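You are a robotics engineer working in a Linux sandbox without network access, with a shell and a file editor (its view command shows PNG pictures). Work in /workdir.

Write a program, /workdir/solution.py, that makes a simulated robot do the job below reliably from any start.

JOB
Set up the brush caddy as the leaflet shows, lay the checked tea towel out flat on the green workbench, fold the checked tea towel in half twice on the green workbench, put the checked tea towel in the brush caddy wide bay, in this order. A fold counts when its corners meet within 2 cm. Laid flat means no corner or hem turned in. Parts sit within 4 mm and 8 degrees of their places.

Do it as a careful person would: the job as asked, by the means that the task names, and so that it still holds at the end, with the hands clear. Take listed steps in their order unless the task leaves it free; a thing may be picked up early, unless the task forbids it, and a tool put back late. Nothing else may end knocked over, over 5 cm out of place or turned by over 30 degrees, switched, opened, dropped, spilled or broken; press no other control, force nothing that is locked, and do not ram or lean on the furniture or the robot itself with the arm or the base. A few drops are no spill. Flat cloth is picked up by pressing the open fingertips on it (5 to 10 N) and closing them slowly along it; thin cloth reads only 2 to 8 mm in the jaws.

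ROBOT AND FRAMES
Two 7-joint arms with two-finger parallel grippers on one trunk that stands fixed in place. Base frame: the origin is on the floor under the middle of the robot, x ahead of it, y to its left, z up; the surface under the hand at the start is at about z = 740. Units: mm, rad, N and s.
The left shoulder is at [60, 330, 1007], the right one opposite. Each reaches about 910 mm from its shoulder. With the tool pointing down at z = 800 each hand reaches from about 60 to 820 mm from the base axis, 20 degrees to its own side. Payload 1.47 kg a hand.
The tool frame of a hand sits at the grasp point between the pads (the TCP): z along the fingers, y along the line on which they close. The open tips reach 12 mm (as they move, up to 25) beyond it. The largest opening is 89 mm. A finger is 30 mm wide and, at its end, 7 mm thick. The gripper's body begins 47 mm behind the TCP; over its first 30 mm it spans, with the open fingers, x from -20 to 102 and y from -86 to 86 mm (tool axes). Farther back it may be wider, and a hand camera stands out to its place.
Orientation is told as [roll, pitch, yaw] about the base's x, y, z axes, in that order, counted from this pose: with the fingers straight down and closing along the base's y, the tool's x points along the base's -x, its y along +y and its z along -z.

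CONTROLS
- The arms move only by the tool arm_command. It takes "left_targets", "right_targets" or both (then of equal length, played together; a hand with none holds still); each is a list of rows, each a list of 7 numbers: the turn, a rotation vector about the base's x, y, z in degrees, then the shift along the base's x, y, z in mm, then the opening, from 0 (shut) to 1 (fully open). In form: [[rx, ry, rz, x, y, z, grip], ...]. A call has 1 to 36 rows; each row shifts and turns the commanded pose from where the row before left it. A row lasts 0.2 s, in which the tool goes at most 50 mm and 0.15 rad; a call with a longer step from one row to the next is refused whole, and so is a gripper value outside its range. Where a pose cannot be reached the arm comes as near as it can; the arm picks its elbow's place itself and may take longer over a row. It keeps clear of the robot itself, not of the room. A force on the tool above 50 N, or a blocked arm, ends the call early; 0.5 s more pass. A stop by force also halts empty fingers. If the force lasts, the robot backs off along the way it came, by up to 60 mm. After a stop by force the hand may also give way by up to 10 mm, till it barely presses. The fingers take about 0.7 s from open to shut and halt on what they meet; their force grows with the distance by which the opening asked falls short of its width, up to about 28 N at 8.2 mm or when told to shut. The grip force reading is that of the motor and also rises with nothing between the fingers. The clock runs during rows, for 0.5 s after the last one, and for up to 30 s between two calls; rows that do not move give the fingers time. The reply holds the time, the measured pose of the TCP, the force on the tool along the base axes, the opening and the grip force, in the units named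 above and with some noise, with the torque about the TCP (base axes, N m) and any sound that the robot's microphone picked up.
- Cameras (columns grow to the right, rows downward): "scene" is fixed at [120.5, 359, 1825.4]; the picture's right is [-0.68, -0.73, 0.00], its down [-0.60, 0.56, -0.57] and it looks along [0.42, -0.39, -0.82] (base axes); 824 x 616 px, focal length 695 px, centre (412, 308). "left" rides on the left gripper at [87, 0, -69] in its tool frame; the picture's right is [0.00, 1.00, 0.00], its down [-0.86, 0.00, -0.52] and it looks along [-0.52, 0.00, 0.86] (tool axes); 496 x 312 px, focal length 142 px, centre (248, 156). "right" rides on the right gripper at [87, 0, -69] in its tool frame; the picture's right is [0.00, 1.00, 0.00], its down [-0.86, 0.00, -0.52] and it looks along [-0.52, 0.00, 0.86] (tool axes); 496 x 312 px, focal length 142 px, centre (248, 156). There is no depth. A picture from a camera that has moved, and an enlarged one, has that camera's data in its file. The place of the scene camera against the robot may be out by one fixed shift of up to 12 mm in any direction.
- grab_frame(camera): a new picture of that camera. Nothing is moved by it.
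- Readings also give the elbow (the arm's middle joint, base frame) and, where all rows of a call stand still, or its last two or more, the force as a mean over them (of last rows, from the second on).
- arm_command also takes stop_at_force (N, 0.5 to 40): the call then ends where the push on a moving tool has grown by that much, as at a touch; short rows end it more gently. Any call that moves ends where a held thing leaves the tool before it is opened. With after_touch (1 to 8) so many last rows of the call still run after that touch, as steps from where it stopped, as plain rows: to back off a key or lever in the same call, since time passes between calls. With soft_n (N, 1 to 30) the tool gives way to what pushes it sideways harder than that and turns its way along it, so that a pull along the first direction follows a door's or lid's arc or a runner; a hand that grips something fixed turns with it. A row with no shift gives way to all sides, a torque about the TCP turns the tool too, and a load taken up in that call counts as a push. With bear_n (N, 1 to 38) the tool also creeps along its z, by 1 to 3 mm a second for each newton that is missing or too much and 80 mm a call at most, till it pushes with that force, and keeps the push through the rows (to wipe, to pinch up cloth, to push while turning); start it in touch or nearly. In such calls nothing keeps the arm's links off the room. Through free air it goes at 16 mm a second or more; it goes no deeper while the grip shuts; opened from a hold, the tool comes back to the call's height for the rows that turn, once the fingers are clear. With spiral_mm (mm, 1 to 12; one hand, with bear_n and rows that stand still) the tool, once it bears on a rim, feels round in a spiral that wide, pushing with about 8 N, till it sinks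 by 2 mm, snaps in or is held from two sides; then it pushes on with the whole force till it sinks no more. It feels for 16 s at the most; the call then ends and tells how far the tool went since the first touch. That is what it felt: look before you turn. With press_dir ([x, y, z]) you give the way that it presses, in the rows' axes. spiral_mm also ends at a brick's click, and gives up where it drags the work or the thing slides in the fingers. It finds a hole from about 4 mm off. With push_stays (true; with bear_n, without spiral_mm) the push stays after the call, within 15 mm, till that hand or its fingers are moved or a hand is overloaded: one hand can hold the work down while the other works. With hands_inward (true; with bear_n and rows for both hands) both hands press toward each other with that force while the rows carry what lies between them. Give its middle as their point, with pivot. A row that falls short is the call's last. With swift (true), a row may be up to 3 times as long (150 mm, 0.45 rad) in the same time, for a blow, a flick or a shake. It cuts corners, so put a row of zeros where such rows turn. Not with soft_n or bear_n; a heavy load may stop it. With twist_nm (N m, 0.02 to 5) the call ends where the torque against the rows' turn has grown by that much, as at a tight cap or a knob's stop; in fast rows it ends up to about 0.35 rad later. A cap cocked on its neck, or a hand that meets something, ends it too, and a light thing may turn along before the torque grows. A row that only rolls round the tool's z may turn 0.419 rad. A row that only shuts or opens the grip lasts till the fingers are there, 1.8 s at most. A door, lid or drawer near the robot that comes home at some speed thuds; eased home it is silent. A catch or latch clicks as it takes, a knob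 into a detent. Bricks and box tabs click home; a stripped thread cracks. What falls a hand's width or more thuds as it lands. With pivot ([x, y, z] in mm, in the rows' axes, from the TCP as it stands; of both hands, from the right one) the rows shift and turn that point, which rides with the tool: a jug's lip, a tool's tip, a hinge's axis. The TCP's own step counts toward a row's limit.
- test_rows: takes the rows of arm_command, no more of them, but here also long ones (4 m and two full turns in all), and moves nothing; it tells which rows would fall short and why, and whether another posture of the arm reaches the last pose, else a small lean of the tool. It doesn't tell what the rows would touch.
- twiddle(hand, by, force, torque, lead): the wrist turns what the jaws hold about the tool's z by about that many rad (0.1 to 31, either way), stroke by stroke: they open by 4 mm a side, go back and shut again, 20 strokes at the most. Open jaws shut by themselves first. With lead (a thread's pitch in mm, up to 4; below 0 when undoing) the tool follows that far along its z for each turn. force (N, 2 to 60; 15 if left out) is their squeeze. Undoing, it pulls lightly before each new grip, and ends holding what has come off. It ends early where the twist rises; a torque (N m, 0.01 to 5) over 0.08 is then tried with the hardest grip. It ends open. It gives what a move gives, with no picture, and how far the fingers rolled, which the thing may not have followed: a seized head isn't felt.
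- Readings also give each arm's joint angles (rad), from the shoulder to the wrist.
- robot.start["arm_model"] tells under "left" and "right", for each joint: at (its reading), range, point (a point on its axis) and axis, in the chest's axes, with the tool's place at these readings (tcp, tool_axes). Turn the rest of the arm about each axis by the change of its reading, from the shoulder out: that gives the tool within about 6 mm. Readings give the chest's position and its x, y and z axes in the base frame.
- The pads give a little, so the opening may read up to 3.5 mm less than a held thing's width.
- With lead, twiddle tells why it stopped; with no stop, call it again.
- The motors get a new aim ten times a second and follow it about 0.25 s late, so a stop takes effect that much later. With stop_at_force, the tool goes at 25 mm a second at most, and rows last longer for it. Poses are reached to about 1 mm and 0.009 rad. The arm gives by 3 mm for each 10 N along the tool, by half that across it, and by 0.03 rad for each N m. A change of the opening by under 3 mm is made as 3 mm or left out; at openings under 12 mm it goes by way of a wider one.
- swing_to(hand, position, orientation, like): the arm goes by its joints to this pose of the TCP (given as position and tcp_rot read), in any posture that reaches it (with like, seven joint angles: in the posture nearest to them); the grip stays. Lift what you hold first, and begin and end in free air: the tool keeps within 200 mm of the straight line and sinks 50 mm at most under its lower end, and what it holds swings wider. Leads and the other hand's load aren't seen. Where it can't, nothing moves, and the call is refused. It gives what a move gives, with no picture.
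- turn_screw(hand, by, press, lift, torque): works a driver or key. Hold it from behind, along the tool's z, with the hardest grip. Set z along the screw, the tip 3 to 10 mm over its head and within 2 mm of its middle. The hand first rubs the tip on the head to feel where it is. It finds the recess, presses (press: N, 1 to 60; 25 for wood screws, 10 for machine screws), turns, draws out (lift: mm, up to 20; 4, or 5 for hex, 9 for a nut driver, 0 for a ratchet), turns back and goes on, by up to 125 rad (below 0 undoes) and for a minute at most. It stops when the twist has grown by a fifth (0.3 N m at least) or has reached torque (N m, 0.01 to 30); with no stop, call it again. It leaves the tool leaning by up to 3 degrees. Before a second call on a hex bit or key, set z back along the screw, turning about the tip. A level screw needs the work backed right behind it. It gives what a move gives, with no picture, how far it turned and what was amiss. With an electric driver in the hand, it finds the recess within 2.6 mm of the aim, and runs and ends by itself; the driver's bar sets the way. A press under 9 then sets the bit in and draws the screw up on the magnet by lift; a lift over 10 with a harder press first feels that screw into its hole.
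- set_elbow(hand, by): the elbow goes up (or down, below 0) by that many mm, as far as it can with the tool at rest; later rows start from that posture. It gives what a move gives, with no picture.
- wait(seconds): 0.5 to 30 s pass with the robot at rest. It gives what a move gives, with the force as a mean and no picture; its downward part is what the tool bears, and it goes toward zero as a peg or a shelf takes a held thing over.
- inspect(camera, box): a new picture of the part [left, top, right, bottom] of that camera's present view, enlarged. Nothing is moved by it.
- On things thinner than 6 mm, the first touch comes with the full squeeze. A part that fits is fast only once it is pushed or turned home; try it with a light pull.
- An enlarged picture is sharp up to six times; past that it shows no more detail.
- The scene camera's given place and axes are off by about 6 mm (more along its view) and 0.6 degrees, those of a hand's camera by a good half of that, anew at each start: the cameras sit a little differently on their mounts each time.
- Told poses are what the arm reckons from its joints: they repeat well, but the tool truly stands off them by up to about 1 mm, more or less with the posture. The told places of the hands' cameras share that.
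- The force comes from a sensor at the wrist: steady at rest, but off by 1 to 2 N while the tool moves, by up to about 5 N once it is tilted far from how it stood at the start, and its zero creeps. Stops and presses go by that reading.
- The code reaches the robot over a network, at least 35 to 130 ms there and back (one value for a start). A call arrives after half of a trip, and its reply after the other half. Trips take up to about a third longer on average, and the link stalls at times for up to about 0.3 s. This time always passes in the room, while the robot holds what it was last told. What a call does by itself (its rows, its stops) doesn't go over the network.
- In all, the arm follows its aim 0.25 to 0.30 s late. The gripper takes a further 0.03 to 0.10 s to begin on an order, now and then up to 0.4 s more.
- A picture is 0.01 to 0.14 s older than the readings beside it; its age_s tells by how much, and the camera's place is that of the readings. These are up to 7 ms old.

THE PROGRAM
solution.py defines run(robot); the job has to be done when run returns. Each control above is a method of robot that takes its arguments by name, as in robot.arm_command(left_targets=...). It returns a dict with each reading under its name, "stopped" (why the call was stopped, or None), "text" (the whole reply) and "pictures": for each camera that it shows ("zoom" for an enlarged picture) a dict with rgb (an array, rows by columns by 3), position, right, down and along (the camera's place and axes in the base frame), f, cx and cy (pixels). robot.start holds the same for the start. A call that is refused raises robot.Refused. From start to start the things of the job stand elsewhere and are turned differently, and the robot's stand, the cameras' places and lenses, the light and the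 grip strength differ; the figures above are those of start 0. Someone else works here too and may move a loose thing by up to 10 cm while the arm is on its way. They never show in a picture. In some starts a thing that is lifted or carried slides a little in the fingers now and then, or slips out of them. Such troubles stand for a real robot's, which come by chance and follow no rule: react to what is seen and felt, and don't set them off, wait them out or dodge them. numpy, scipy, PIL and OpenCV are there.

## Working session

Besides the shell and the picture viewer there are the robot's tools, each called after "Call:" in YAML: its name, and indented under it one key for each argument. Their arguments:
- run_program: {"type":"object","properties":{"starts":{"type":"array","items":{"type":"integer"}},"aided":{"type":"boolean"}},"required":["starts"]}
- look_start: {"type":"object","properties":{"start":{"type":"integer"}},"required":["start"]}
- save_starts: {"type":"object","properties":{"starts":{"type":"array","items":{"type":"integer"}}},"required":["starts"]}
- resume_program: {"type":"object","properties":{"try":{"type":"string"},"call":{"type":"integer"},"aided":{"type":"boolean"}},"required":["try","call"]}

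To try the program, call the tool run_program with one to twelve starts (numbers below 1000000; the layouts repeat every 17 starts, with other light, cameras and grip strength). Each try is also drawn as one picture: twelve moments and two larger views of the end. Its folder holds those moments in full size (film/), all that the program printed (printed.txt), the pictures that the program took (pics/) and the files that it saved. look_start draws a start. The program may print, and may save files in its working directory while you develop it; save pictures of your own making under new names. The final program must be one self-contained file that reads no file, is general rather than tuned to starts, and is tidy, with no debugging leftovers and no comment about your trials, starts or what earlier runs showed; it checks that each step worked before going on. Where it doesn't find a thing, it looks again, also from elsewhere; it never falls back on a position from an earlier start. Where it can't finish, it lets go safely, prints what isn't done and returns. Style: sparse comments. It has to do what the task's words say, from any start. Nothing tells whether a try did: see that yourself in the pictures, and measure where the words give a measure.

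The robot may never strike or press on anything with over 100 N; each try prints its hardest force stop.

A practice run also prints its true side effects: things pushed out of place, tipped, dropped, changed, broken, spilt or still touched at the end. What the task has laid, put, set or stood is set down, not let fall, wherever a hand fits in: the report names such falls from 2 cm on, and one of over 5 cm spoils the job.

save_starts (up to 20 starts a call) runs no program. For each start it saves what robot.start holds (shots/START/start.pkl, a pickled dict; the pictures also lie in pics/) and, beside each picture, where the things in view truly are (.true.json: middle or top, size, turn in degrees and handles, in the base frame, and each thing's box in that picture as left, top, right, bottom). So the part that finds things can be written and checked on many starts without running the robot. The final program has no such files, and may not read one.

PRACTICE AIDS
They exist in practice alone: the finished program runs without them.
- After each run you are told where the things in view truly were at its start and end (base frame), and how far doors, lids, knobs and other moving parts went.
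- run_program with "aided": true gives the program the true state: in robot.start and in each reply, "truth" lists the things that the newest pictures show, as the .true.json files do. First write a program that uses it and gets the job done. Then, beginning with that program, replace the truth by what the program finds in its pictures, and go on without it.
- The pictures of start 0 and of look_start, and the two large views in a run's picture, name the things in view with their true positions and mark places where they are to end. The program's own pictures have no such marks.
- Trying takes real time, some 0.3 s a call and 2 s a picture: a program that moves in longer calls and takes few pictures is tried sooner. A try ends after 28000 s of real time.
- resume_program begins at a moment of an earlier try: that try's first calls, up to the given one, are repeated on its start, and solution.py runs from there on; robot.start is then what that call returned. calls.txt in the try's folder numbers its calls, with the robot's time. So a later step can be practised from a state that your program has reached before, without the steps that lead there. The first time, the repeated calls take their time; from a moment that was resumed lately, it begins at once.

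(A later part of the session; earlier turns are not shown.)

```bash
cd /workdir; cat src/00_head.py src/01_dev.py src/05_view.py src/10_kin.py src/20_motion.py
```

```text
"""Sets up the brush caddy, then spreads, folds and stows the tea towel. Units: mm, degrees, N."""
import copy

import cv2
import numpy as np
from scipy import ndimage
from scipy.optimize import least_squares
from scipy.spatial.transform import Rotation
from scipy.special import expit

UP = np.array([0.0, 0.0, 1.0])
TOOL_DOWN = np.diag([-1.0, 1.0, -1.0])
FULL_OPENING = 88.8
CAMERA = np.array([87.0, 0.0, -69.0])


class Failed(Exception):
    """A step that did not work."""


def norm(v):
    return float(np.linalg.norm(v))


def unit(v):
    v = np.asarray(v, float)
    return v / max(norm(v), 1e-9)


def at(xy, z):
    return np.array([xy[0], xy[1], z], float)


def heading(v):
    return float(np.degrees(np.arctan2(v[1], v[0])))


def direction(angle):
    return np.array([np.cos(np.radians(angle)), np.sin(np.radians(angle))])


def perp(v):
    return np.array([-v[1], v[0]])


def wrap(angle, period=360.0):
    return (angle + period / 2) % period - period / 2


def turn(axis, angle):
    return cv2.Rodrigues(unit(axis) * np.radians(angle))[0]


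def rotvec(R):
    return Rotation.from_matrix(R).as_rotvec()


def tool(yaw, pitch=0.0, roll=0.0):
    """Fingers down, the camera behind them as seen along yaw; pitch swings the tips forward, roll to the left."""
    return turn(UP, yaw) @ turn([0, 1, 0], -pitch) @ turn([1, 0, 0], roll) @ TOOL_DOWN


def split_pose(R):
    """An orientation as a lean of the fingers from the vertical (rotation vector) and a yaw."""
    axis = np.cross(-UP, R[:, 2])
    lean = unit(axis) * np.arctan2(norm(axis), -R[2, 2])
    return lean, heading(-(cv2.Rodrigues(-lean)[0] @ R)[:, 0])


def join_pose(lean, yaw):
    return cv2.Rodrigues(np.asarray(lean, float))[0] @ tool(yaw)


import time, pickle, json  # DEV
T0 = time.time()  # DEV
LOG = open("log.txt", "a")  # DEV
TRUTH = {}  # DEV
COUNT = [0]  # DEV
def log(*a):  # DEV
    print(*[np.round(x, 1).tolist() if isinstance(x, np.ndarray) else (round(float(x), 2) if isinstance(x, (float, np.floating)) else x) for x in a], file=LOG, flush=True)  # DEV
def log_reply(r, rows, options):  # DEV
    extra = [l for l in r["text"].split("\n") if not l.startswith(("left_", "right_", "chest", "clock", "head")) and "joints allow" not in l]  # DEV
    for h in rows:  # DEV
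        s = h.side  # DEV
        log("   .", r["clock"], "rt%d" % (time.time() - T0), s[0], len(rows[h]), r[s + "_position"], "y%.0f l%.0f j3 %.1f" % (split_pose(h.R)[1], np.degrees(norm(split_pose(h.R)[0])), h.q[2]), "F", r[s + "_wrist_force"], "g", r[s + "_opening"], r[s + "_grip_force"], options or "", " | ".join(extra)[:300])  # DEV
def note_truth(reply, data, camera, rig):  # DEV
    COUNT[0] += 1  # DEV
    if "truth" in reply:  # DEV
        TRUTH["all"] = reply["truth"]  # DEV
        for t in reply["truth"]: TRUTH[t["name"]] = t  # DEV
    with open("views.pkl", "ab") as f:  # DEV
        pickle.dump(dict(n=COUNT[0], camera=camera, data={k: v for k, v in data.items() if k != "rgb"}, truth=reply.get("truth"), clock=rig.reply["clock"], tag=TRUTH.get("tag"), mount=rig.hands[camera].lens.error.copy() if camera in rig.hands else None, state={k: v for k, v in rig.reply.items() if k.startswith(("left_", "right_"))}), f)  # DEV
def true_towel():  # DEV
    t = TRUTH.get("checked tea towel")  # DEV
    if t is None: return None, 0  # DEV
    C = np.array(t["own_corners"])  # DEV
    log("TOWEL", C.astype(int).tolist(), t["lies_open"], t["top_z"], np.linalg.norm(C - np.roll(C, -1, 0), axis=1).round())  # DEV
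    return C, t["lies_open"]  # DEV
def draw_cloth(cl, C=None, label="", marks=()):  # DEV
    im = np.uint8(cl.plan.rgb[..., ::-1]).copy(); px = lambda xy: tuple(int(round(a)) for a in (cl.plan.origin - xy[:2])[::-1])  # DEV
    if cl.found:  # DEV
        for p in cl.outline[::4]: cv2.circle(im, px(p), 0, (0, 0, 0), 1)  # DEV
        for c in cl.corners:  # DEV
            for h in c.hems: cv2.line(im, px(c.tip), px(c.tip + h * 28), (0, 255, 0) if c.score > -0.3 else (0, 128, 255), 1)  # DEV
            cv2.putText(im, "%.1f" % c.score, px(c.tip - c.inward * 22 + [-5, 15]), 0, 0.6, (0, 255, 255), 2)  # DEV
    if C is not None:  # DEV
        for k, c in enumerate(C): cv2.circle(im, px(c), 4, (0, 0, 255), 1); cv2.putText(im, str(k), px(c + [0, -5, 0]), 0, 0.6, (0, 0, 255), 2)  # DEV
    for m in marks: cv2.drawMarker(im, px(m), (255, 0, 255), 0, 14, 2)  # DEV
    cv2.putText(im, label, (5, im.shape[0] - 8), 0, 0.7, (0, 255, 255), 2)  # DEV
    return im  # DEV
SHOTS = [0]  # DEV
def note_cloth(cl, label=""):  # DEV
    C, o = true_towel(); SHOTS[0] += 1  # DEV
    cv2.imwrite("plan%02d.png" % SHOTS[0], np.uint8(cl.plan.rgb[..., ::-1])); json.dump(dict(origin=cl.plan.origin.tolist(), truth=TRUTH.get("checked tea towel"), label=TRUTH.get("label", "")), open("plan%02d.json" % SHOTS[0], "w"))  # DEV
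    cv2.imwrite("top%02d.png" % SHOTS[0], draw_cloth(cl, C, "%s %.2f %s" % (TRUTH.get("label", ""), o, label + (" a%.2f" % (cl.area / 87500) if cl.found else ""))))  # DEV
def note_air(self):  # DEV
    self.rig.picture("right"); log("AIR", self.left.p, self.right.p, self.left.opening, self.right.opening); true_towel()  # DEV
def true_miss(thing):  # DEV
    same = [t for t in TRUTH.get("all") or [] if t["name"].replace(" stencil", "").replace("caddy handle", "handle") == thing.name]  # DEV
    c = thing.centre + (45 * UP if thing.name == "handle" else 0)  # DEV
    if not same: return "?"  # DEV
    t = min(same, key=lambda t: norm(c - t["centre"]))  # DEV
    return "miss %s tilt %s yaw %s" % (np.round(c - t["centre"], 1).tolist(), t.get("tilt"), t.get("yaw"))  # DEV
def note(**k):  # DEV
    with open("notes.pkl", "ab") as f: pickle.dump(dict(n=COUNT[0], **{a: (b.__dict__ if hasattr(b, "__dict__") else b) for a, b in k.items()}), f)  # DEV
def which():  # DEV
    import os  # DEV
    return int(os.getcwd().split("start")[-1])  # DEV
def save_state(scene, room):  # DEV
    d = dict(lens={s: h.lens.__dict__ for s, h in scene.rig.hands.items()}, front=scene.front, left_edge=scene.left_edge, moved=room.moved, things={n: getattr(scene, n) and getattr(scene, n).__dict__ for n in ("caddy", "board", "leaflet")}, calls=None)  # DEV
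    pickle.dump(d, open("/workdir/tmp/state_%d.pkl" % which(), "wb")); log("SAVED at clock", scene.rig.reply["clock"])  # DEV
def load_state(robot):  # DEV
    d = pickle.load(open("/workdir/tmp/state_%d.pkl" % which(), "rb")); rig = Rig(robot); scene = Scene(rig); room = Room(scene)  # DEV
    for s, h in rig.hands.items(): h.lens.__dict__.update(d["lens"][s])  # DEV
    scene.front, scene.left_edge, room.moved, scene.calibrated, scene.surveys = d["front"], d["left_edge"], d["moved"], set(rig.hands.values()), 1  # DEV
    for n, kind in (("caddy", Caddy), ("board", Board), ("leaflet", Leaflet)):  # DEV
        t = d["things"][n]; setattr(scene, n, t and kind(*t["xy"], t["yaw"], t["rise"]))  # DEV
    return rig, scene, room  # DEV
# ---------------------------------------------------------------- pictures

class Lens:
    """What is learnt about a hand camera: how it truly sits (a turn and a shift in its own axes) and its colour cast."""

    def __init__(self):
        self.error = np.zeros(6)
        self.cast = np.zeros(2)


def lookup(image, pixels):
    flat = np.float32(pixels).reshape(-1, 2)
    padded = np.vstack([flat, np.zeros((512 - len(flat) % 512, 2), np.float32)]).reshape(-1, 512, 2)
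    values = cv2.remap(image, padded, None, cv2.INTER_LINEAR, borderMode=cv2.BORDER_REPLICATE)
    return values.reshape(-1, *image.shape[2:])[:len(flat)].reshape(pixels.shape[:-1] + image.shape[2:])


class View:
    """A picture with the geometry of its camera."""

    def __init__(self, data, lens=None):
        self.rgb = np.ascontiguousarray(data["rgb"])
        self.smooth = cv2.GaussianBlur(np.float32(self.rgb), (0, 0), 0.8)
        self.level = cv2.blur(self.smooth, (9, 9)) + 8
        self.height, self.width = self.rgb.shape[:2]
        self.f, self.centre = float(data["f"]), np.array([data["cx"], data["cy"]], float) - 0.5
        u, _, vt = np.linalg.svd(np.array([data["right"], data["down"], data["along"]], float).T)
        self.told = np.array(data["position"], float), u @ vt
        self.lens = lens or Lens()
        self.maps, self.hidden = {}, None

    @property
    def eye(self):
        return self.told[0] + self.told[1] @ self.lens.error[3:]

    @property
    def axes(self):
        return self.told[1] @ cv2.Rodrigues(self.lens.error[:3])[0]

    def project(self, points):
        local = (np.asarray(points, float) - self.eye) @ self.axes
        return self.centre + self.f * local[..., :2] / np.maximum(local[..., 2:], 1.0)

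    def inside(self, pixels, margin=0.0):
        u, v = pixels[..., 0], pixels[..., 1]
        framed = (u >= margin) & (v >= margin) & (u <= self.width - 1 - margin) & (v <= self.height - 1 - margin)
        return framed if self.hidden is None else framed & (lookup(self.hidden, pixels) == 0)

    def without(self, bodies):
        """The view less what is behind the bodies, each a convex set of points."""
        view = copy.copy(self)
        view.hidden = np.zeros((self.height, self.width), np.uint8) if self.hidden is None else self.hidden.copy()
        for points in bodies:
            ahead = points[(points - self.eye) @ self.axes[:, 2] > 15]
            if len(ahead) > 2:
                cv2.fillConvexPoly(view.hidden, cv2.convexHull(np.int32(self.project(ahead))), 1)
        return view

    def across(self, points, tangents):
        """Where contour points appear, and a step of one millimetre across the contour, to its left."""
        pixels = self.project(points)
        along = self.project(points + tangents) - pixels
        scale = self.f / np.maximum((points - self.eye) @ self.axes[:, 2], 1.0)
        return pixels, along[:, ::-1] * [1, -1] * (scale / (np.linalg.norm(along, axis=1) + 1e-9))[:, None]

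    def contrast(self, pixels, steps, signs, level):
        """The step in colour over each point; with a sign, only a step to brighter or darker on the left counts."""
        steps = steps * (np.maximum(0.5 * np.linalg.norm(steps, axis=-1), 1.3) / np.linalg.norm(steps, axis=-1))[..., None]
        change = (lookup(self.smooth, pixels + steps) - lookup(self.smooth, pixels - steps)) / level
        grey = change.mean(-1)
        plain = np.sqrt(grey ** 2 + 4 * ((change - grey[..., None]) ** 2).mean(-1))
        return np.where(signs == 0, plain, signs * grey) * self.inside(pixels, 3)

    def edges(self, points, tangents, signs, reach):
        """The strongest edge within reach of each contour point: its pixel, the step across it and a weight."""
        pixels, steps = self.across(points, tangents)
        offsets = np.linspace(-reach, reach, 25)
        strength = self.contrast(pixels[:, None] + offsets[:, None] * steps[:, None], steps[:, None], signs[:, None],
                                 lookup(self.level, pixels)[:, None])
        inner = strength[:, 1:-1]
        peaks = np.where((inner >= strength[:, :-2]) & (inner >= strength[:, 2:]), np.maximum(inner, 0), 0)
        k = 1 + np.argmax(np.sqrt(peaks) * (1 - 0.5 * (offsets[1:-1] / reach) ** 2), axis=1)
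        a, b, c = (strength[np.arange(len(k)), k + i] for i in (-1, 0, 1))
        shift = offsets[k] + np.clip((a - c) / np.minimum(a - 2 * b + c, -1e-6) / 2, -0.5, 0.5) * reach / 12
        weights = np.clip((peaks[np.arange(len(k)), k - 1] - 0.05) / 0.12, 0, 1)
        return pixels + shift[:, None] * steps, steps / (steps ** 2).sum(1, keepdims=True), weights


def arc(centre, u, v, radius, start, end, n, sign=0):
    """A contour round centre from u toward v, as points, tangents and the sign of its contrast."""
    angles = np.radians(start + (end - start) * (np.arange(n) + 0.5) / n)[:, None]
    return (centre + radius * (np.cos(angles) * u + np.sin(angles) * v),
            np.cos(angles) * v - np.sin(angles) * u, np.full(n, sign))


def ring(centre, radius, n=24, sign=0):
    return arc(centre, *np.eye(3)[:2], radius, 0, 360, n, sign)


def line(a, b, n, sign=0):
    return a + np.outer((np.arange(n) + 0.5) / n, b - a), np.tile(unit(b - a), (n, 1)), np.full(n, sign)


def joined(*contours):
    return tuple(np.concatenate(parts) for parts in zip(*contours))


def slide(views, contours, guess, reach):
    """The guess shifted in its first two values to where its contours meet the most edge."""
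    shifts = np.stack(np.meshgrid(*[np.arange(-reach, reach + 0.1, 1.0)] * 2), -1).reshape(-1, 2)
    score = np.zeros(len(shifts))
    for view in views:
        points, tangents, signs = contours(guess, view)
        pixels = view.project(points + np.c_[shifts, np.zeros(len(shifts))][:, None])
        strength = view.contrast(pixels, view.across(points, tangents)[1], signs, lookup(view.level, pixels))
        score += np.clip(strength, -0.2, 0.35).sum(1)
    return np.r_[guess[:2] + shifts[score.argmax()], guess[2:]]


def refine(views, contours, guess, spread, reaches=(3.0, 1.8, 1.2)):
    """Fits the values behind contours(values, view) to the edges; returns them and the share of points that agree."""
    values = guess = np.array(guess, float)
    spread = np.array(spread, float)

    def misses(x):
        shapes = [contours(x, view)[0] for view in views]
        return np.concatenate([((view.project(points) - pixels) * steps).sum(1)
                               for view, points, (pixels, steps, _) in zip(views, shapes, found)])

    for reach in reaches:
        found = [view.edges(*contours(values, view), reach) for view in views]
        weights = np.concatenate([w for *_, w in found])
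        for _ in range(4):
            miss = misses(values)
            J = np.stack([(misses(values + step) - miss) / 0.01 for step in np.diag(spread) * 0.01], 1)
            w = weights / (1 + (miss / (reach / 3)) ** 2) / 0.5
            values = values - spread * np.linalg.solve(J.T @ (J * w[:, None]) + np.eye(len(values)),
                                                       J.T @ (w * miss) + (values - guess) / spread)
    agree = (weights * (np.abs(misses(values)) < 0.7)).sum()
    seen = sum(view.inside(view.project(contours(values, view)[0]), 3).sum() for view in views)
    return values, agree / max(seen, len(weights) / 3)


# ---------------------------------------------------------------- kinematics

JOINT_ROOM = np.array([0.2, 0.2, 0.2, 0.62, 0.3, 0.2, 0.2])


class Chain:
    """Forward and inverse kinematics of one arm, in the base frame."""

    def __init__(self, start, side):
        model = start["arm_model"][side]
        axes, origin = np.array(start["chest axes"]).T, np.array(start["chest position"])
        self.zero = np.array(model["at"])
        self.low, self.high = np.array(model["range"]).T
        self.points = np.array(model["point"]) @ axes.T + origin
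        self.axes = np.array([unit(a) for a in model["axis"]]) @ axes.T
        self.tcp = axes @ np.array(model["tcp"]) + origin
        self.frame = axes @ np.array(model["tool_axes"]).T
        self.shoulder = self.points[0]
        self.sign = np.sign(self.axes[0][2])

    def forward(self, q):
        R, t = np.eye(3), np.zeros(3)
        points, axes = np.zeros((7, 3)), np.zeros((7, 3))
        for i in range(7):
            points[i], axes[i] = R @ self.points[i] + t, R @ self.axes[i]
            step = cv2.Rodrigues(axes[i] * (q[i] - self.zero[i]))[0]
            R, t = step @ R, step @ (t - points[i]) + points[i]
        return R @ self.tcp + t, R @ self.frame, points, axes

    def track(self, q, p, R, rounds=40, swivel=0.0):
        """Joint angles near q for a pose, with the elbow kept up; None if it is out of reach."""
        q = np.array(q, float)
        for n in range(rounds):
            now, frame, points, axes = self.forward(q)
            error = np.r_[(p - now) / 300, cv2.Rodrigues(R @ frame.T)[0].ravel()]
            if n > 2 and norm(error) < 0.003:
                return q
            J = np.vstack([np.cross(axes, now - points).T / 300, axes.T])
            inverse = J.T @ np.linalg.inv(J @ J.T + 1e-3 * np.eye(6))
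            step = inverse @ error
            if n < 6:
                step -= (np.eye(7) - inverse @ J)[:, 2] * 0.4 * (q[2] - swivel)
            q += step * min(1.0, 0.4 / max(np.abs(step).max(), 1e-9))
        return None

    def posture(self, p, R, swivel=0.0):
        """The elbow-up posture for a pose, whatever the joint limits; None if it is out of reach."""
        q = np.array([self.sign * np.radians(heading(p - self.shoulder)), 0.0, 0, 1.7, 0, 1.2, 0])
        q[6] -= self.sign * np.radians(wrap(split_pose(R)[1] - split_pose(self.forward(q)[1])[1]))
        q = self.track(q, p, R, 60, swivel)
        if q is not None:
            q[[4, 6]] = wrap(q[[4, 6]], 2 * np.pi)
        return q

    def solve(self, p, R, swivel=0.0):
        """The same, but only if it leaves every joint some room."""
        q = self.posture(np.asarray(p, float), R, swivel)
        if q is None or np.any(q < self.low + JOINT_ROOM) or np.any(q > self.high - np.minimum(JOINT_ROOM, 0.3)):
            return None
        return q


# ---------------------------------------------------------------- motion

class Hand:
    """One arm with its gripper and camera."""

    def __init__(self, rig, side):
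        self.rig, self.side = rig, side
        self.chain = Chain(rig.reply, side)
        self.grip = FULL_OPENING if self.opening > 85 else self.opening
        self.grip = 0.0 if self.read("grip_force") > 15 else self.grip  # DEV
        self.lens = Lens()

    def read(self, name):
        return self.rig.reply[f"{self.side}_{name}"]

    @property
    def p(self):
        return np.array(self.read("position"), float)

    @property
    def R(self):
        return Rotation.from_euler("xyz", self.read("tcp_rot")).as_matrix() @ TOOL_DOWN

    @property
    def yaw(self):
        return split_pose(self.R)[1]

    @property
    def q(self):
        return np.array(self.read("joint angles"), float)

    @property
    def opening(self):
        return float(self.read("opening"))

    @property
    def force(self):
        return np.array(self.rig.reply.get(f"{self.side}_mean force", self.read("wrist_force")), float)

    @property
    def moment(self):
        return np.array(self.read("moment"), float)

    def bearing(self, p):
        return heading(np.asarray(p)[:2] - self.chain.shoulder[:2])

    def reaches(self, p, R):
        return self.chain.solve(np.asarray(p, float), R) is not None

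    def leaning(self, p, R, pivot, rise=0.0):
        """The pose leant about a pivot just enough to reach it, and that much higher."""
        axis = at(-perp(direction(self.bearing(pivot))), 0)
        far = norm(pivot[:2] - self.chain.shoulder[:2]) > 450
        for angle in range(0, 67, 3) if far else range(0, -31, -3):
            lean = turn(axis, angle)
            pose = pivot + lean @ (p - pivot), lean @ R
            if self.reaches(*pose) and (not rise or self.reaches(pose[0] + rise * UP, pose[1])):
                break
        return pose

    def pose(self, p, yaw, rise=0.0):
        """A pose at p with the fingers as nearly down as the arm's reach allows."""
        p = np.asarray(p, float)
        return self.leaning(p, tool(yaw), p, rise)

    def farthest(self, y, z, yaw):
        """The largest x that the hand reaches at y and z."""
        x = 760.0
        while x > 300 and not self.reaches(*self.pose([x, y, z], yaw)):
            x -= 20
        return x

    def allows(self, p, yaw):
        """The yaw nearest to the one given that the wrist can take at p."""
        off = wrap(yaw - self.bearing(p))
        return yaw - off + np.copysign(max(abs(off), 24), off)

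    def leg(self, start, end, q, speed, spin):
        """Poses along a straight line, turning the way round that the wrist allows."""
        (p0, R0), (p1, R1) = start, end
        (lean0, yaw0), (lean1, yaw1) = split_pose(R0), split_pose(R1)
        short = wrap(yaw1 - yaw0)
        best = None
        for swing in (short, short - np.copysign(360, short)):
            angle = abs(swing) + np.degrees(norm(lean1 - lean0))
            n = max(1, int(np.ceil(max(norm(p1 - p0) / speed, angle / spin) - 1e-6)))
            poses = [(p0 + (p1 - p0) * s, join_pose(lean0 + (lean1 - lean0) * s, yaw0 + swing * s))
                     for s in np.arange(1, n + 1) / n]
            now, slack = q, 1.0
            for pose in poses:
                after = self.chain.track(now, *pose)
                now = now if after is None else after
                slack = min(slack, np.pi - 0.09 - np.abs(now[[4, 6]]).max())
            if best is None or slack > max(best[0] + 0.05, -0.02):
                best = slack, poses, now
            if slack > -0.02:
                break
        return best[1], best[2]

    def path(self, *stops, speed=45.0, spin=8.0):
        """The poses, row by row, through the stops: points, or (point, orientation) pairs."""
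        poses, q = [(self.p, self.R)], self.chain.posture(self.p, self.R)
        if q is None:
            q = self.q
        q[6] = self.q[6] + wrap(q[6] - self.q[6], 2 * np.pi)
        for stop in stops:
            p, R = stop if isinstance(stop, tuple) else (stop, poses[-1][1])
            more, q = self.leg(poses[-1], (np.asarray(p, float), R), q, speed, spin)
            poses += more
        return poses

    def rows(self, *stops, speed=45.0, spin=8.0, grip=None):
        if grip is not None:
            self.grip = grip
        poses = self.path(*stops, speed=speed, spin=spin)
        return [self.row(b[0] - a[0], np.degrees(rotvec(b[1] @ a[1].T))) for a, b in zip(poses, poses[1:])]

    def row(self, shift=(0, 0, 0), spin=(0, 0, 0)):
        return [*map(float, spin), *map(float, shift), float(np.clip(self.grip / FULL_OPENING, 0, 1))]

    def play(self, rows, **options):
        return self.rig.play({self: rows}, **options)

    def move(self, *stops, speed=45.0, spin=8.0, grip=None, **options):
        return self.play(self.rows(*stops, speed=speed, spin=spin, grip=grip), **options)

    def travel(self, p, R):
        """Goes to a pose in free air, by a swing of the whole arm where straight rows will not do."""
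        self.move((p, R))
        if abs(self.q[2]) > 0.6:
            self.raise_elbow()
        if not self.is_at(p, R):
            self.move((p, R))
        if not self.is_at(p, R):
            self.move(self.leaning(at(self.p, max(self.p[2], BENCH + 280)), self.R, self.p))
            self.swing(*self.leaning(at(p, max(p[2], BENCH + 280)), R, p))
            self.move((p, R))
        if not self.is_at(p, R):
            raise Failed(f"the {self.side} hand did not get to its place")

    def raise_elbow(self):
        try:
            self.rig.reply = self.rig.robot.set_elbow(hand=self.side, by=200)
        except self.rig.robot.Refused as e:
            log("elbow refused", e)  # DEV
            return
        log_reply(self.rig.reply, {self: []}, {"elbow": self.q.tolist()})  # DEV

    def is_at(self, p, R):
        return norm(self.p - p) < 5 and norm(rotvec(R @ self.R.T)) < 0.06

    def swing(self, p, R, swivel=0.0):
        """Goes through free air into the elbow-up posture for a pose."""
        like = self.chain.solve(p, R, swivel)
        like = self.chain.solve(p, R) if like is None else like
        if like is None:
            return False
        try:
            self.rig.reply = self.rig.robot.swing_to(
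                hand=self.side, position=[float(x) for x in p], like=[float(x) for x in like],
                orientation=[float(x) for x in Rotation.from_matrix(R @ TOOL_DOWN).as_euler("xyz")])
        except self.rig.robot.Refused as e:
            log("swing refused", e)  # DEV
            return False
        log_reply(self.rig.reply, {self: []}, {"swing": self.q.tolist()})  # DEV
        return True

    def shift(self, by, speed=45.0, **options):
        n = max(1, int(np.ceil(norm(by) / speed)))
        return self.play([self.row(np.asarray(by, float) / n)] * n, **options)

    def grip_rows(self, opening, steps=1):
        rows = []
        for self.grip in np.linspace(min(self.grip, self.opening) if opening < self.grip else self.opening,
                                     opening, steps + 1)[1:]:
            rows.append(self.row())
        return rows

    def set_grip(self, opening, steps=1):
        return self.play(self.grip_rows(opening, steps) + [self.row()])

    def picture(self, box=None):
        return self.rig.picture(self.side, box)


class Rig:
    """The robot with its latest readings."""

    def __init__(self, robot):
        self.robot, self.reply = robot, robot.start
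        self.left, self.right = Hand(self, "left"), Hand(self, "right")
        self.hands = {"left": self.left, "right": self.right}

    def play(self, rows, **options):
        """Plays the rows of one or both hands; returns why they were cut short, if they were."""
        n = max(len(r) for r in rows.values())
        rows = {hand: r + [hand.row()] * (n - len(r)) for hand, r in rows.items()}
        for i in range(0, n, 36):
            self.reply = self.robot.arm_command(**{f"{h.side}_targets": r[i:i + 36] for h, r in rows.items()}, **options)
            log_reply(self.reply, rows, options)  # DEV
            if self.reply["stopped"]:
                return self.reply["stopped"]
        return None

    def together(self, *stops, speed=40.0, **options):
        """Takes both hands through stops, each a pair (left, right) of (point, yaw); they lean as their reach needs."""
        hands = self.left, self.right
        rows, poses = {h: [] for h in hands}, [(h.p, h.R) for h in hands]
        now = [(p, split_pose(R)[1]) for p, R in poses]
        for stop in stops:
            pieces = int(np.ceil(max(norm(b[0] - a[0]) for a, b in zip(now, stop)) / (3 * speed) + 1e-6))
            for s in np.arange(1, pieces + 1) / pieces:
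                goals = [h.pose(a[0] + s * (b[0] - a[0]), a[1] + s * wrap(b[1] - a[1])) for h, a, b in zip(hands, now, stop)]
                steps = [(b[0] - a[0], np.degrees(rotvec(b[1] @ a[1].T))) for a, b in zip(poses, goals)]
                n = int(np.ceil(max(max(norm(shift) / speed, norm(spin) / 8, 0.5) for shift, spin in steps)))
                for hand, (shift, spin) in zip(hands, steps):
                    rows[hand] += [hand.row(shift / n, spin / n)] * n
                poses = goals
            now = stop
        stopped = self.play(rows, **options)
        return not stopped and all(norm(h.p - pose[0]) < 15 for h, pose in zip(hands, poses))

    def wait(self, seconds=0.5):
        self.reply = self.robot.wait(seconds=seconds)

    def picture(self, camera, box=None):
        if box is None:
            reply = self.robot.grab_frame(camera=camera)
        else:
            reply = self.robot.inspect(camera=camera, box=[int(b) for b in box])
        data = reply["pictures"][camera if box is None else "zoom"]
        note_truth(reply, data, camera, self)  # DEV
        return View(data, self.hands[camera].lens if camera in self.hands else None)
```

```bash
cd /workdir; cat cl.sh seq.py devlib.py; for s in 0 1 2 6 12 13; do echo == $s; ./cl.sh 049 $s 'MARK|FOUR|TOWEL|TROUBLE|FAILED' | tail -22 | cut -c1-230; done
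```

```text
#!/bin/bash
# cl.sh RUN START : condensed cloth log
awk '/^SITE/{p=1} p' /workdir/runs/$1_start$2/log.txt | grep -v '^   \.' | grep -E "${3:-.}" | sed -e 's/\.0\b//g' -e 's/, /,/g' | cut -c1-${4:-130}
import sys,glob,cv2,numpy as np
"""seq.py run 'start:from-to ...' size"""
rows=[]; S=int(sys.argv[3]) if len(sys.argv)>3 else 330
for spec in sys.argv[2].split():
    s,r=spec.split(':'); a,b=map(int,r.split('-')); ims=[]
    for k in range(a,b+1):
        im=cv2.imread(f'runs/{sys.argv[1]}_start{s}/top{k:02d}.png')
        if im is None: continue
        im=im[-450:,:450]; c=np.zeros((450,450,3),np.uint8); c[-im.shape[0]:,:im.shape[1]]=im; ims.append(cv2.resize(c,(S,S),interpolation=cv2.INTER_AREA))
    if not ims: continue
    cv2.putText(ims[0],s+':'+str(a),(2,16),0,.6,(255,255,255),2); rows.append(ims)
N=max(map(len,rows))
cv2.imwrite('tmp/m.png',np.vstack([np.hstack(r+[r[0]*0]*(N-len(r))) for r in rows]))
import pickle,glob,os
def views(d):
    out=[]
    with open(d+'/views.pkl','rb') as f:
        while True:
            try: out.append(pickle.load(f))
            except EOFError: break
    files=sorted(glob.glob(d+'/pics/*.png'))
    files=[f for f in files if not os.path.basename(f).startswith('000_')]
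    if len(files)==len(out):
        for v,f in zip(out,files): v['file']=f
    return out
import numpy as np,cv2
def source(*names):
    g={}
    for f in sorted(glob.glob('/workdir/src/*.py')):
        if '01_dev' in f: continue
        exec(compile(open(f).read(),f,'exec'),g)
    g['log']=lambda *a:None
    return g
def load(g,v,mount=None):
    d=dict(v['data']); d['rgb']=cv2.imread(v['file'])[...,::-1]
    if mount is None and v.get('mount') is not None:
        mount=g['Lens'](); mount.error=v['mount'].copy()
    return g['View'](d,mount)
def things(n):
    import json
    T={}
    for f in glob.glob(f'/workdir/shots/{n%17}/pics/*.true.json'):
        for t in json.load(open(f))['things']: T[t['name']]=t
    return T
def survey_dirs():
    return sorted(glob.glob('/workdir/runs/02[45]_*'))
def truth(d):
    import json
    return json.load(open(d+'/truth.json'))
def draw(view,contours,im=None,col=(0,255,0),s=1):
    if im is None: im=cv2.resize(view.rgb[...,::-1],None,fx=s,fy=s,interpolation=cv2.INTER_CUBIC).copy()
    for p in view.project(contours[0]): cv2.circle(im,tuple(int(round(a)) for a in (p+0.5)*s-0.5),1,col,-1)
    return im
== 0
TOWEL [[559,-661,744],[392,-470,741],[536,-253,761],[367,-485,741]] 0.46 777 [254,261,288,260]
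MARK first 532.5
TOWEL [[378,-536,807],[412,-272,812],[403,-260,1068],[396,-544,1069]] 0.15 1082 [266,256,284,263]
TOWEL [[563,-567,741],[570,-281,750],[285,-255,744],[267,-536,744]] 0.91 759 [286,286,282,298]
FOUR 0.91 [-1,0.2,0,0.3] [294,282,298,288]
MARK sfar 564.4
TOWEL [[577,-567,741],[603,-276,751],[299,-239,742],[269,-532,742]] 0.99 751 [292,306,295,310]
FOUR 0.98 [0.3,0.2,0.3,0.3] [312,297,309,298]
MARK fold1 592.5
TOWEL [[477,-550,776],[502,-263,786],[489,-251,783],[476,-547,775]] 0.08 935 [288,18,296,3]
TOWEL [[475,-547,742],[469,-255,755],[472,-247,744],[475,-544,741]] 0.51 755 [292,14,297,3]
TOWEL [[475,-547,742],[469,-255,755],[472,-247,744],[475,-544,741]] 0.51 755 [292,14,297,3]
TOWEL [[475,-547,742],[469,-255,755],[472,-247,744],[475,-544,741]] 0.51 755 [292,14,297,3]
MARK fold2 639
TOWEL [[476,-672,834],[450,-638,836],[460,-651,807],[479,-659,840]] 0.08 977 [43,33,39,15]
TOWEL [[480,-549,741],[452,-517,741],[463,-558,741],[478,-533,741]] 0.22 786 [43,42,29,16]
TOWEL [[480,-549,741],[452,-517,741],[463,-558,741],[478,-533,741]] 0.22 786 [43,42,29,16]
MARK restore 669.8
TOWEL [[480,-549,741],[452,-517,741],[463,-558,741],[478,-533,741]] 0.22 786 [43,42,29,16]
MARK stow 709.1
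TOWEL [[456,-76,810],[433,-55,830],[440,-101,831],[458,-68,808]] 0.09 933 [37,47,44,8]
TOWEL [[445,-73,755],[410,-49,749],[419,-100,749],[443,-63,755]] 0.21 786 [43,52,45,10]
== 1
TOWEL [[536,-250,752],[398,-442,741],[537,-642,746],[348,-455,751]] 0.46 779 [237,244,266,278]
MARK first 577.8
TOWEL [[402,-259,1053],[446,-305,817],[397,-536,783],[394,-546,1063]] 0.11 1080 [244,239,280,287]
TOWEL [[296,-242,745],[572,-257,761],[572,-568,741],[284,-541,742]] 0.94 761 [277,312,289,299]
FOUR 0.96 [0.3,-0.2,0.2,0.3] [286,300,291,323]
MARK sfar 610
TOWEL [[311,-242,744],[598,-259,763],[592,-569,741],[298,-548,742]] 0.99 763 [288,311,295,306]
FOUR 1.01 [0.3,0.1,0.1,0.3] [299,306,296,321]
MARK fold1 636.3
TOWEL [[493,-258,790],[525,-283,803],[469,-567,788],[472,-561,786]] 0.08 937 [43,290,7,304]
TOWEL [[460,-251,746],[455,-256,765],[461,-566,741],[459,-563,741]] 0.52 765 [20,311,4,312]
TOWEL [[460,-251,746],[455,-256,765],[461,-566,741],[459,-563,741]] 0.52 765 [20,311,4,312]
TOWEL [[460,-251,746],[455,-256,765],[461,-566,741],[459,-563,741]] 0.52 765 [20,311,4,312]
MARK fold2 683.9
TOWEL [[466,-673,793],[450,-651,802],[490,-702,834],[470,-694,820]] 0.07 974 [29,72,26,34]
TOWEL [[470,-582,743],[462,-564,741],[490,-544,742],[472,-558,753]] 0.29 758 [20,34,25,26]
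TOWEL [[470,-582,743],[462,-564,741],[490,-544,742],[472,-558,753]] 0.29 758 [20,34,25,26]
MARK restore 719.2
TOWEL [[470,-582,743],[462,-564,741],[490,-544,742],[472,-558,753]] 0.29 758 [20,34,25,26]
MARK stow 779.3
TOWEL [[408,-80,806],[387,-63,822],[412,-51,803],[417,-54,808]] 0.1 949 [31,34,8,28]
TOWEL [[387,-81,756],[366,-71,750],[400,-49,750],[390,-59,765]] 0.25 794 [24,40,21,24]
== 2
TOWEL [[529,-657,747],[344,-462,741],[515,-243,749],[315,-438,741]] 0.46 763 [269,278,279,306]
MARK first 514.9
TOWEL [[381,-533,785],[374,-264,810],[380,-257,1053],[368,-542,1049]] 0.13 1077 [270,243,285,264]
TOWEL [[545,-567,744],[564,-273,741],[262,-254,741],[266,-519,741]] 0.89 766 [295,303,265,283]
FOUR 0.9 [0.4,0.2,0,0.3] [305,283,283,294]
MARK sfar 551.6
TOWEL [[563,-569,743],[587,-276,741],[275,-251,741],[266,-525,741]] 0.96 759 [294,313,274,300]
FOUR 0.97 [0.4,0.3,0,0.3] [314,292,299,293]
MARK fold1 579.2
TOWEL [[458,-552,790],[457,-261,778],[457,-238,783],[455,-525,764]] 0.08 935 [291,24,288,38]
TOWEL [[438,-549,743],[454,-255,741],[442,-231,743],[464,-523,745]] 0.53 753 [294,27,293,37]
TOWEL [[438,-549,743],[454,-255,741],[442,-231,743],[464,-523,745]] 0.53 753 [294,27,293,37]
TOWEL [[438,-549,743],[454,-255,741],[442,-231,743],[464,-523,745]] 0.53 753 [294,27,293,37]
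MARK fold2 632.9
TOWEL [[445,-705,828],[458,-693,825],[365,-591,742],[352,-716,741]] 0.14 969 [18,161,126,128]
TOWEL [[457,-546,746],[481,-540,746],[370,-556,741],[317,-659,758]] 0.31 786 [25,112,117,180]
TOWEL [[457,-546,746],[481,-540,746],[370,-556,741],[317,-659,758]] 0.31 786 [25,112,117,180]
MARK restore 661.8
TOWEL [[457,-546,746],[481,-540,746],[370,-556,741],[317,-659,758]] 0.31 786 [25,112,117,180]
MARK stow 727.7
TOWEL [[450,-13,741],[433,39,769],[411,12,894],[380,-83,922]] 0.11 942 [61,130,104,206]
TOWEL [[461,-8,741],[434,33,762],[323,19,751],[277,-76,753]] 0.2 804 [53,112,106,197]
== 6
TOWEL [[611,-565,748],[357,-548,742],[355,-232,742],[590,-261,743]] 0.84 762 [255,316,237,305]
FOUR 0.85 [0.1,0.3,0.4,-1] [264,317,252,310]
MARK snear 708.6
TOWEL [[581,-568,746],[288,-545,741],[310,-229,741],[575,-263,741]] 0.95 763 [294,317,267,305]
FOUR 0.96 [0.1,0.4,0.4,0.2] [267,318,292,321]
MARK sfar 735.6
TOWEL [[605,-572,744],[311,-539,741],[344,-223,741],[633,-264,741]] 0.99 747 [296,318,292,309]
FOUR 0.99 [-0,0.3,0.4,0.3] [291,318,295,309]
MARK fold1 764.7
TOWEL [[488,-560,788],[469,-557,786],[467,-245,789],[479,-256,795]] 0.09 936 [19,312,17,304]
TOWEL [[463,-558,747],[460,-556,742],[459,-237,743],[462,-248,743]] 0.51 750 [6,319,11,310]
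TOWEL [[463,-558,747],[460,-556,742],[459,-237,743],[462,-248,743]] 0.51 750 [6,319,11,310]
TOWEL [[463,-558,747],[460,-556,742],[459,-237,743],[462,-248,743]] 0.51 750 [6,319,11,310]
MARK fold2 822.3
TOWEL [[487,-710,832],[484,-687,833],[485,-672,806],[480,-672,815]] 0.07 976 [23,31,10,42]
TOWEL [[487,-551,754],[482,-552,747],[482,-578,745],[486,-563,745]] 0.27 754 [9,26,16,15]
TOWEL [[487,-551,754],[482,-552,747],[482,-578,745],[486,-563,745]] 0.27 754 [9,26,16,15]
MARK restore 860.1
TOWEL [[487,-551,754],[482,-552,747],[482,-578,745],[486,-563,745]] 0.27 754 [9,26,16,15]
MARK stow 932.5
TOWEL [[449,-135,816],[433,-132,810],[428,-158,808],[425,-138,803]] 0.08 929 [17,27,21,27]
TOWEL [[410,-137,763],[411,-136,756],[407,-162,753],[402,-144,750]] 0.24 781 [7,26,19,17]
== 12
TOWEL [[569,-643,744],[350,-463,749],[538,-244,749],[375,-407,742]] 0.45 778 [284,289,231,306]
MARK first 432.2
TOWEL [[447,-535,825],[413,-551,1040],[402,-256,1053],[378,-265,870]] 0.16 1084 [218,295,185,282]
TOWEL [[560,-544,756],[288,-545,746],[280,-255,744],[511,-241,741]] 0.79 768 [272,290,231,307]
FOUR 0.8 [-0.5,-1,0.2,0.3] [232,292,276,315]
MARK sfar 466.1
TOWEL [[610,-535,753],[320,-549,747],[302,-242,747],[593,-222,742]] 0.98 753 [290,308,292,314]
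FOUR 0.98 [0.4,0.2,0.4,0.4] [290,306,295,316]
MARK fold1 495.9
TOWEL [[493,-564,789],[469,-562,790],[462,-257,792],[495,-253,795]] 0.09 938 [24,305,33,311]
TOWEL [[463,-561,757],[460,-564,741],[457,-250,741],[463,-252,749]] 0.49 757 [17,314,10,309]
TOWEL [[463,-561,757],[460,-564,741],[457,-250,741],[463,-252,749]] 0.49 757 [17,314,10,309]
TOWEL [[463,-561,757],[460,-564,741],[457,-250,741],[463,-252,749]] 0.49 757 [17,314,10,309]
MARK fold2 544.8
TOWEL [[475,-726,835],[476,-702,832],[476,-672,801],[472,-662,805]] 0.08 969 [24,43,11,71]
TOWEL [[485,-549,760],[480,-550,745],[479,-577,748],[479,-572,741]] 0.26 772 [16,27,9,30]
TOWEL [[485,-549,760],[480,-550,745],[479,-577,748],[479,-572,741]] 0.26 772 [16,27,9,30]
MARK restore 575.3
TOWEL [[485,-549,760],[480,-550,745],[479,-577,748],[479,-572,741]] 0.26 772 [16,27,9,30]
MARK stow 589.6
TOWEL [[426,17,812],[405,15,809],[411,-12,807],[393,-2,801]] 0.08 942 [21,28,21,40]
TOWEL [[401,18,768],[398,16,749],[385,-14,756],[381,-3,749]] 0.24 788 [19,33,14,35]
== 13
TOWEL [[586,-645,766],[396,-463,746],[581,-242,747],[444,-393,744]] 0.47 782 [264,288,204,290]
MARK first 537.9
TOWEL [[439,-520,794],[436,-549,1067],[442,-254,1052],[454,-259,863]] 0.14 1087 [275,295,189,270]
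TOWEL [[603,-545,754],[313,-539,741],[312,-255,748],[566,-236,741]] 0.86 760 [290,284,255,311]
FOUR 0.86 [0.3,-1,0.2,0.4] [255,288,294,315]
MARK sfar 573.3
TOWEL [[636,-540,753],[343,-547,741],[335,-235,744],[630,-229,741]] 0.98 753 [293,312,295,311]
FOUR 1 [0.3,0.3,0.2,0.3] [296,315,297,315]
MARK fold1 601.5
TOWEL [[536,-562,789],[505,-560,786],[507,-253,792],[525,-254,796]] 0.09 939 [31,307,18,308]
TOWEL [[501,-560,756],[500,-561,743],[499,-244,741],[503,-249,744]] 0.49 756 [13,317,7,311]
TOWEL [[501,-560,756],[500,-561,743],[499,-244,741],[503,-249,744]] 0.49 756 [13,317,7,311]
TOWEL [[501,-560,756],[500,-561,743],[499,-244,741],[503,-249,744]] 0.49 756 [13,317,7,311]
MARK fold2 650.3
TOWEL [[513,-714,829],[387,-692,749],[451,-601,741],[522,-657,793]] 0.15 964 [151,112,104,68]
TOWEL [[539,-533,757],[413,-641,745],[448,-571,741],[543,-575,741]] 0.33 785 [166,78,95,45]
TOWEL [[539,-533,757],[413,-641,745],[448,-571,741],[543,-575,741]] 0.33 785 [166,78,95,45]
MARK restore 684.6
TOWEL [[539,-533,757],[413,-641,745],[448,-571,741],[543,-575,741]] 0.33 785 [166,78,95,45]
MARK stow 735.6
TOWEL [[531,-238,741],[475,-240,931],[495,-197,864],[515,-277,816]] 0.12 940 [198,82,95,86]
TOWEL [[530,-235,741],[360,-231,754],[431,-198,749],[480,-278,766]] 0.29 792 [171,78,95,71]
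```

```bash
cd /workdir; for s in 0 1 2 6 12 13 3 15 4 8 10 7; do echo -n "$s: "; ls runs/049_start$s/top*.png | wc -l; done; python3 seq.py 049 "0:1-10 1:1-10 6:3-14 12:1-9" 200
```

```text
0: 8
1: 9
2: 8
6: 13
12: 8
13: 8
3: 12
15: 12
4: 11
8: 11
10: 12
7: 11[ WARN:0@0.057] global loadsave.cpp:275 findDecoder imread_('runs/049_start0/top09.png'): can't open/read file: check file path/integrity
[ WARN:0@0.057] global loadsave.cpp:275 findDecoder imread_('runs/049_start0/top10.png'): can't open/read file: check file path/integrity
[ WARN:0@0.120] global loadsave.cpp:275 findDecoder imread_('runs/049_start1/top10.png'): can't open/read file: check file path/integrity
[ WARN:0@0.199] global loadsave.cpp:275 findDecoder imread_('runs/049_start6/top14.png'): can't open/read file: check file path/integrity
[ WARN:0@0.248] global loadsave.cpp:275 findDecoder imread_('runs/049_start12/top09.png'): can't open/read file: check file path/integrity
```

View /workdir/tmp/m.png

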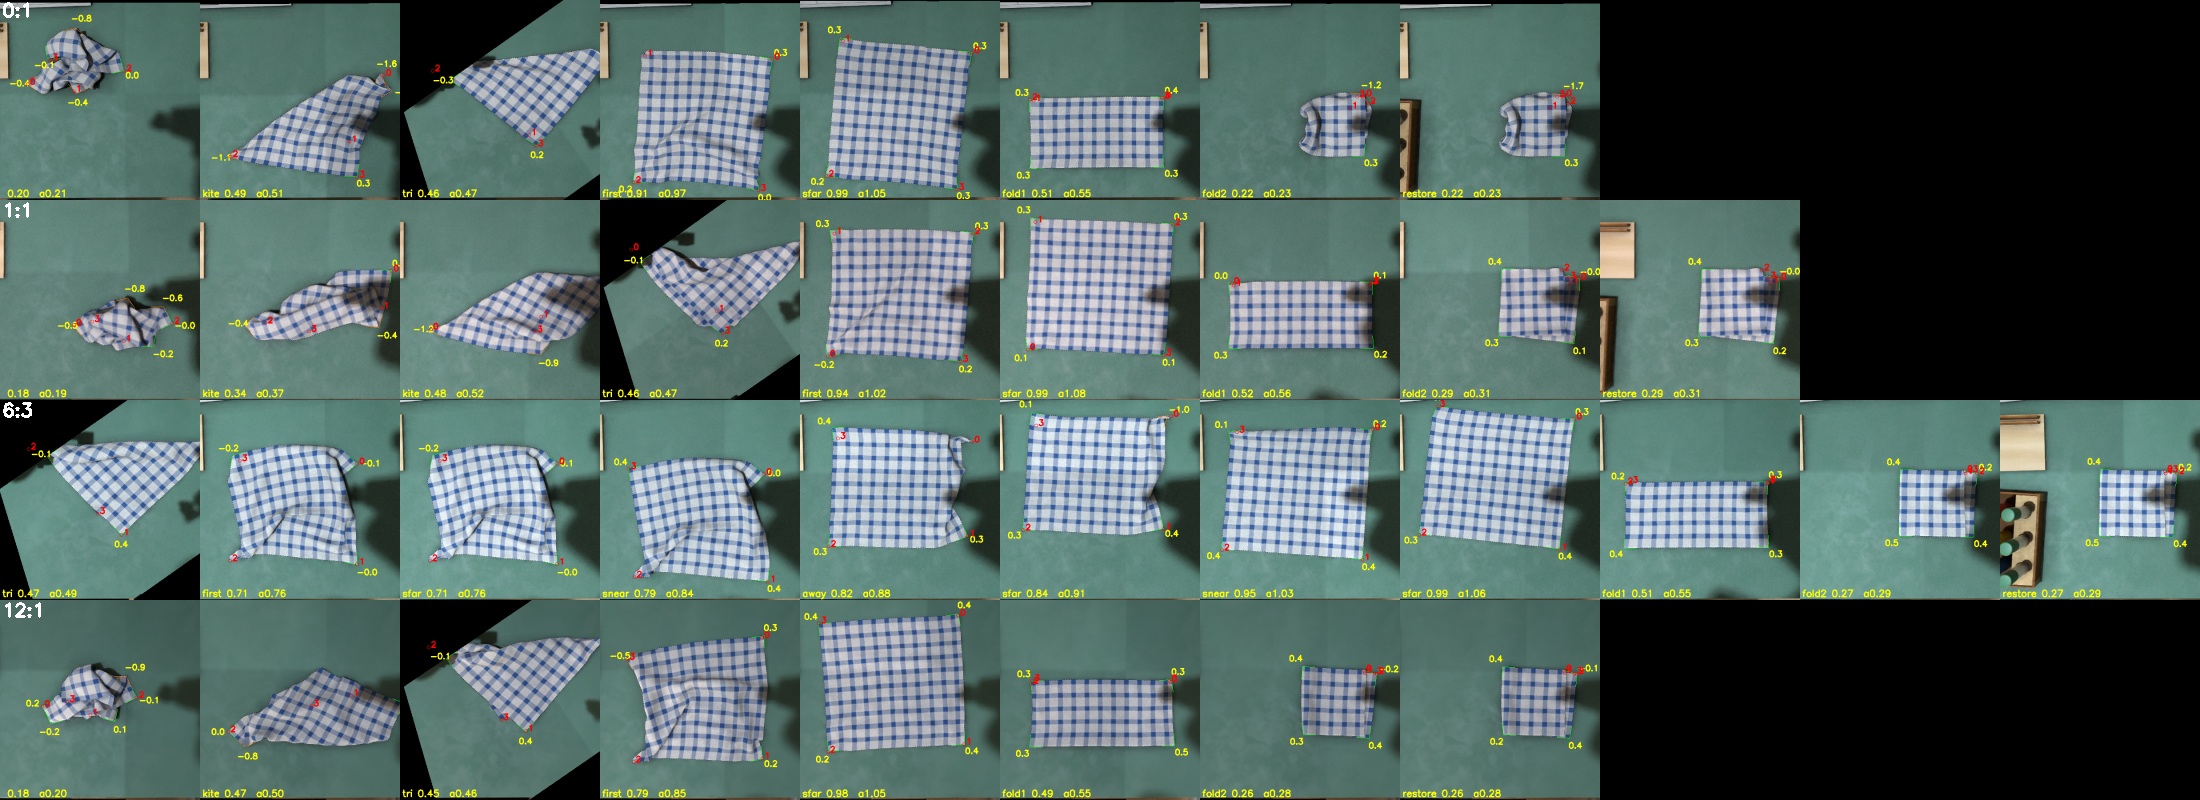

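```bash
cd /workdir; python3 seq.py 049 "3:1-12 15:1-12 4:1-12 8:1-12 10:1-12 7:1-12" 180 2>/dev/null; for s in 3 15 4 8 10 7; do echo == $s; ./cl.sh 049 $s 'MARK|FOUR|TROUBLE|FAILED' | tr '\n' ';' | cut -c1-1500; echo; done
```

```text
== 3
MARK kite 422.4;MARK kite 466.1;MARK tri 504.2;MARK first 570.5;MARK kite 606.6;MARK tri 641.7;MARK first 693.4;FOUR 0.86 [-1,-1,0.1,0.3] [260,296,283,256];MARK sfar 727.6;FOUR 0.9 [-1,-0,0.2,0.4] [256,309,289,270];MARK snear 754.2;FOUR 0.97 [-1,0.2,0.4,0.3] [295,313,297,281];MARK flap 781.1;FOUR 0.8 [-1,-0.1,0.4,0.4] [173,270,294,333];MARK sfar 812;TROUBLE the towel is out of reach;FOUR 0.8 [-1,-0.1,0.4,0.4] [173,269,294,333];MARK kite 816.4;

== 15
MARK kite 408;MARK kite 442.9;MARK kite 480.8;MARK tri 517.2;MARK first 580;TROUBLE the towel slipped out;MARK kite 604.3;MARK kite 640.7;MARK tri 677.1;MARK first 747.2;FOUR 0.68 [-1,-1,-1,-0] [196,259,271,272];MARK sfar 777.5;TROUBLE the towel is out of reach;FOUR 0.68 [-1,-1,-1,-0.1] [195,261,270,273];MARK snear 782.3;FOUR 0.86 [-1,-1,-1,0.1] [225,289,262,310];MARK kite 806.4;

== 4
MARK kite 443.7;MARK tri 480.9;MARK first 539.9;FOUR 0.62 [-0.1,-1,-1,0.2] [225,285,219,212];MARK sfar 574.3;FOUR 0.75 [0.2,-0.1,-1,0.3] [293,235,291,212];MARK snear 605.8;FOUR 0.9 [-0.1,0.3,-1,0.4] [288,318,255,247];MARK kite 631.7;MARK tri 666.5;MARK first 729.8;FOUR 0.83 [-1,-1,-0.1,0.2] [271,282,289,256];MARK sfar 763.7;FOUR 0.93 [-1,-0.3,0.3,0.3] [289,312,288,274];MARK snear 793.1;FOUR 0.98 [-1,0.1,0.4,0.3] [292,317,298,278];MARK toward 817.8;

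== 8
MARK kite 431.7;MARK tri 472.5;MARK first 537;FOUR 0.93 [0.3,-0.1,-1,0.3] [299,282,282,293];MARK sfar 569.7;FOUR 0.97 [0.4,0,-1,0.4] [313,274,304,294];MARK snear 597.4;FOUR 0.98 [0.4,0.2,-1,0.4] [308,299,290,295];MARK away 623;FOUR 0.88 [-0.2,0.3,-1,0.3] [271,298,258,291];MARK sfar 685.9;FOUR 0.89 [-1,0.3,-1,0.3] [280,298,259,292];MARK snear 715.7;FOUR 0.9 [0.2,0.1,-1,0.4] [288,298,265,293];MARK away 741.7;FOUR 0.79 [-1,0.3,-1,0.4] [246,298,228,298];MARK sfar 801;FOUR 0.8 [-1,0.2,-1,0.4] [251,297,233,296];MARK snear 829.9;

== 10
MARK kite 451.1;MARK tri 487.6;MARK first 551;FOUR 0.77 [-1,-0,-1,-0] [291,235,280,235];MARK sfar 583.7;FOUR 0.82 [-1,0.2,-1,0.3] [297,245,298,236];MARK snear 610.7;FOUR 0.82 [-1,0.1,-1,0.3] [294,248,300,231];MARK kite 637.9;MARK tri 674.1;TROUBLE no corner came free;MARK kite 730.5;MARK tri 766.4;MARK first 825;FOUR 0.83 [-1,-1,-0,0.4] [271,287,254,290];MARK sfar 859;

== 7
MARK kite 410.5;MARK kite 446;MARK tri 486.5;MARK first 556.3;FOUR 0.69 [-0.5,-1,-0.4,0.4] [319,256,278,189];MARK sfar 588.5;FOUR 0.73 [-1,-1,-0.3,0.3] [321,236,289,199];MARK snear 615.6;FOUR 0.73 [-0.1,-1,-0.4,0.2] [302,277,290,196];MARK kite 641.6;MARK tri 677.6;MARK first 759.3;FOUR 0.88 [0.4,-0.5,-1,0.1] [301,285,289,287];MARK sfar 793.3;FOUR 0.96 [0.4,-0,0.3,0.3] [311,294,306,292];MARK snear 822.7;
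```

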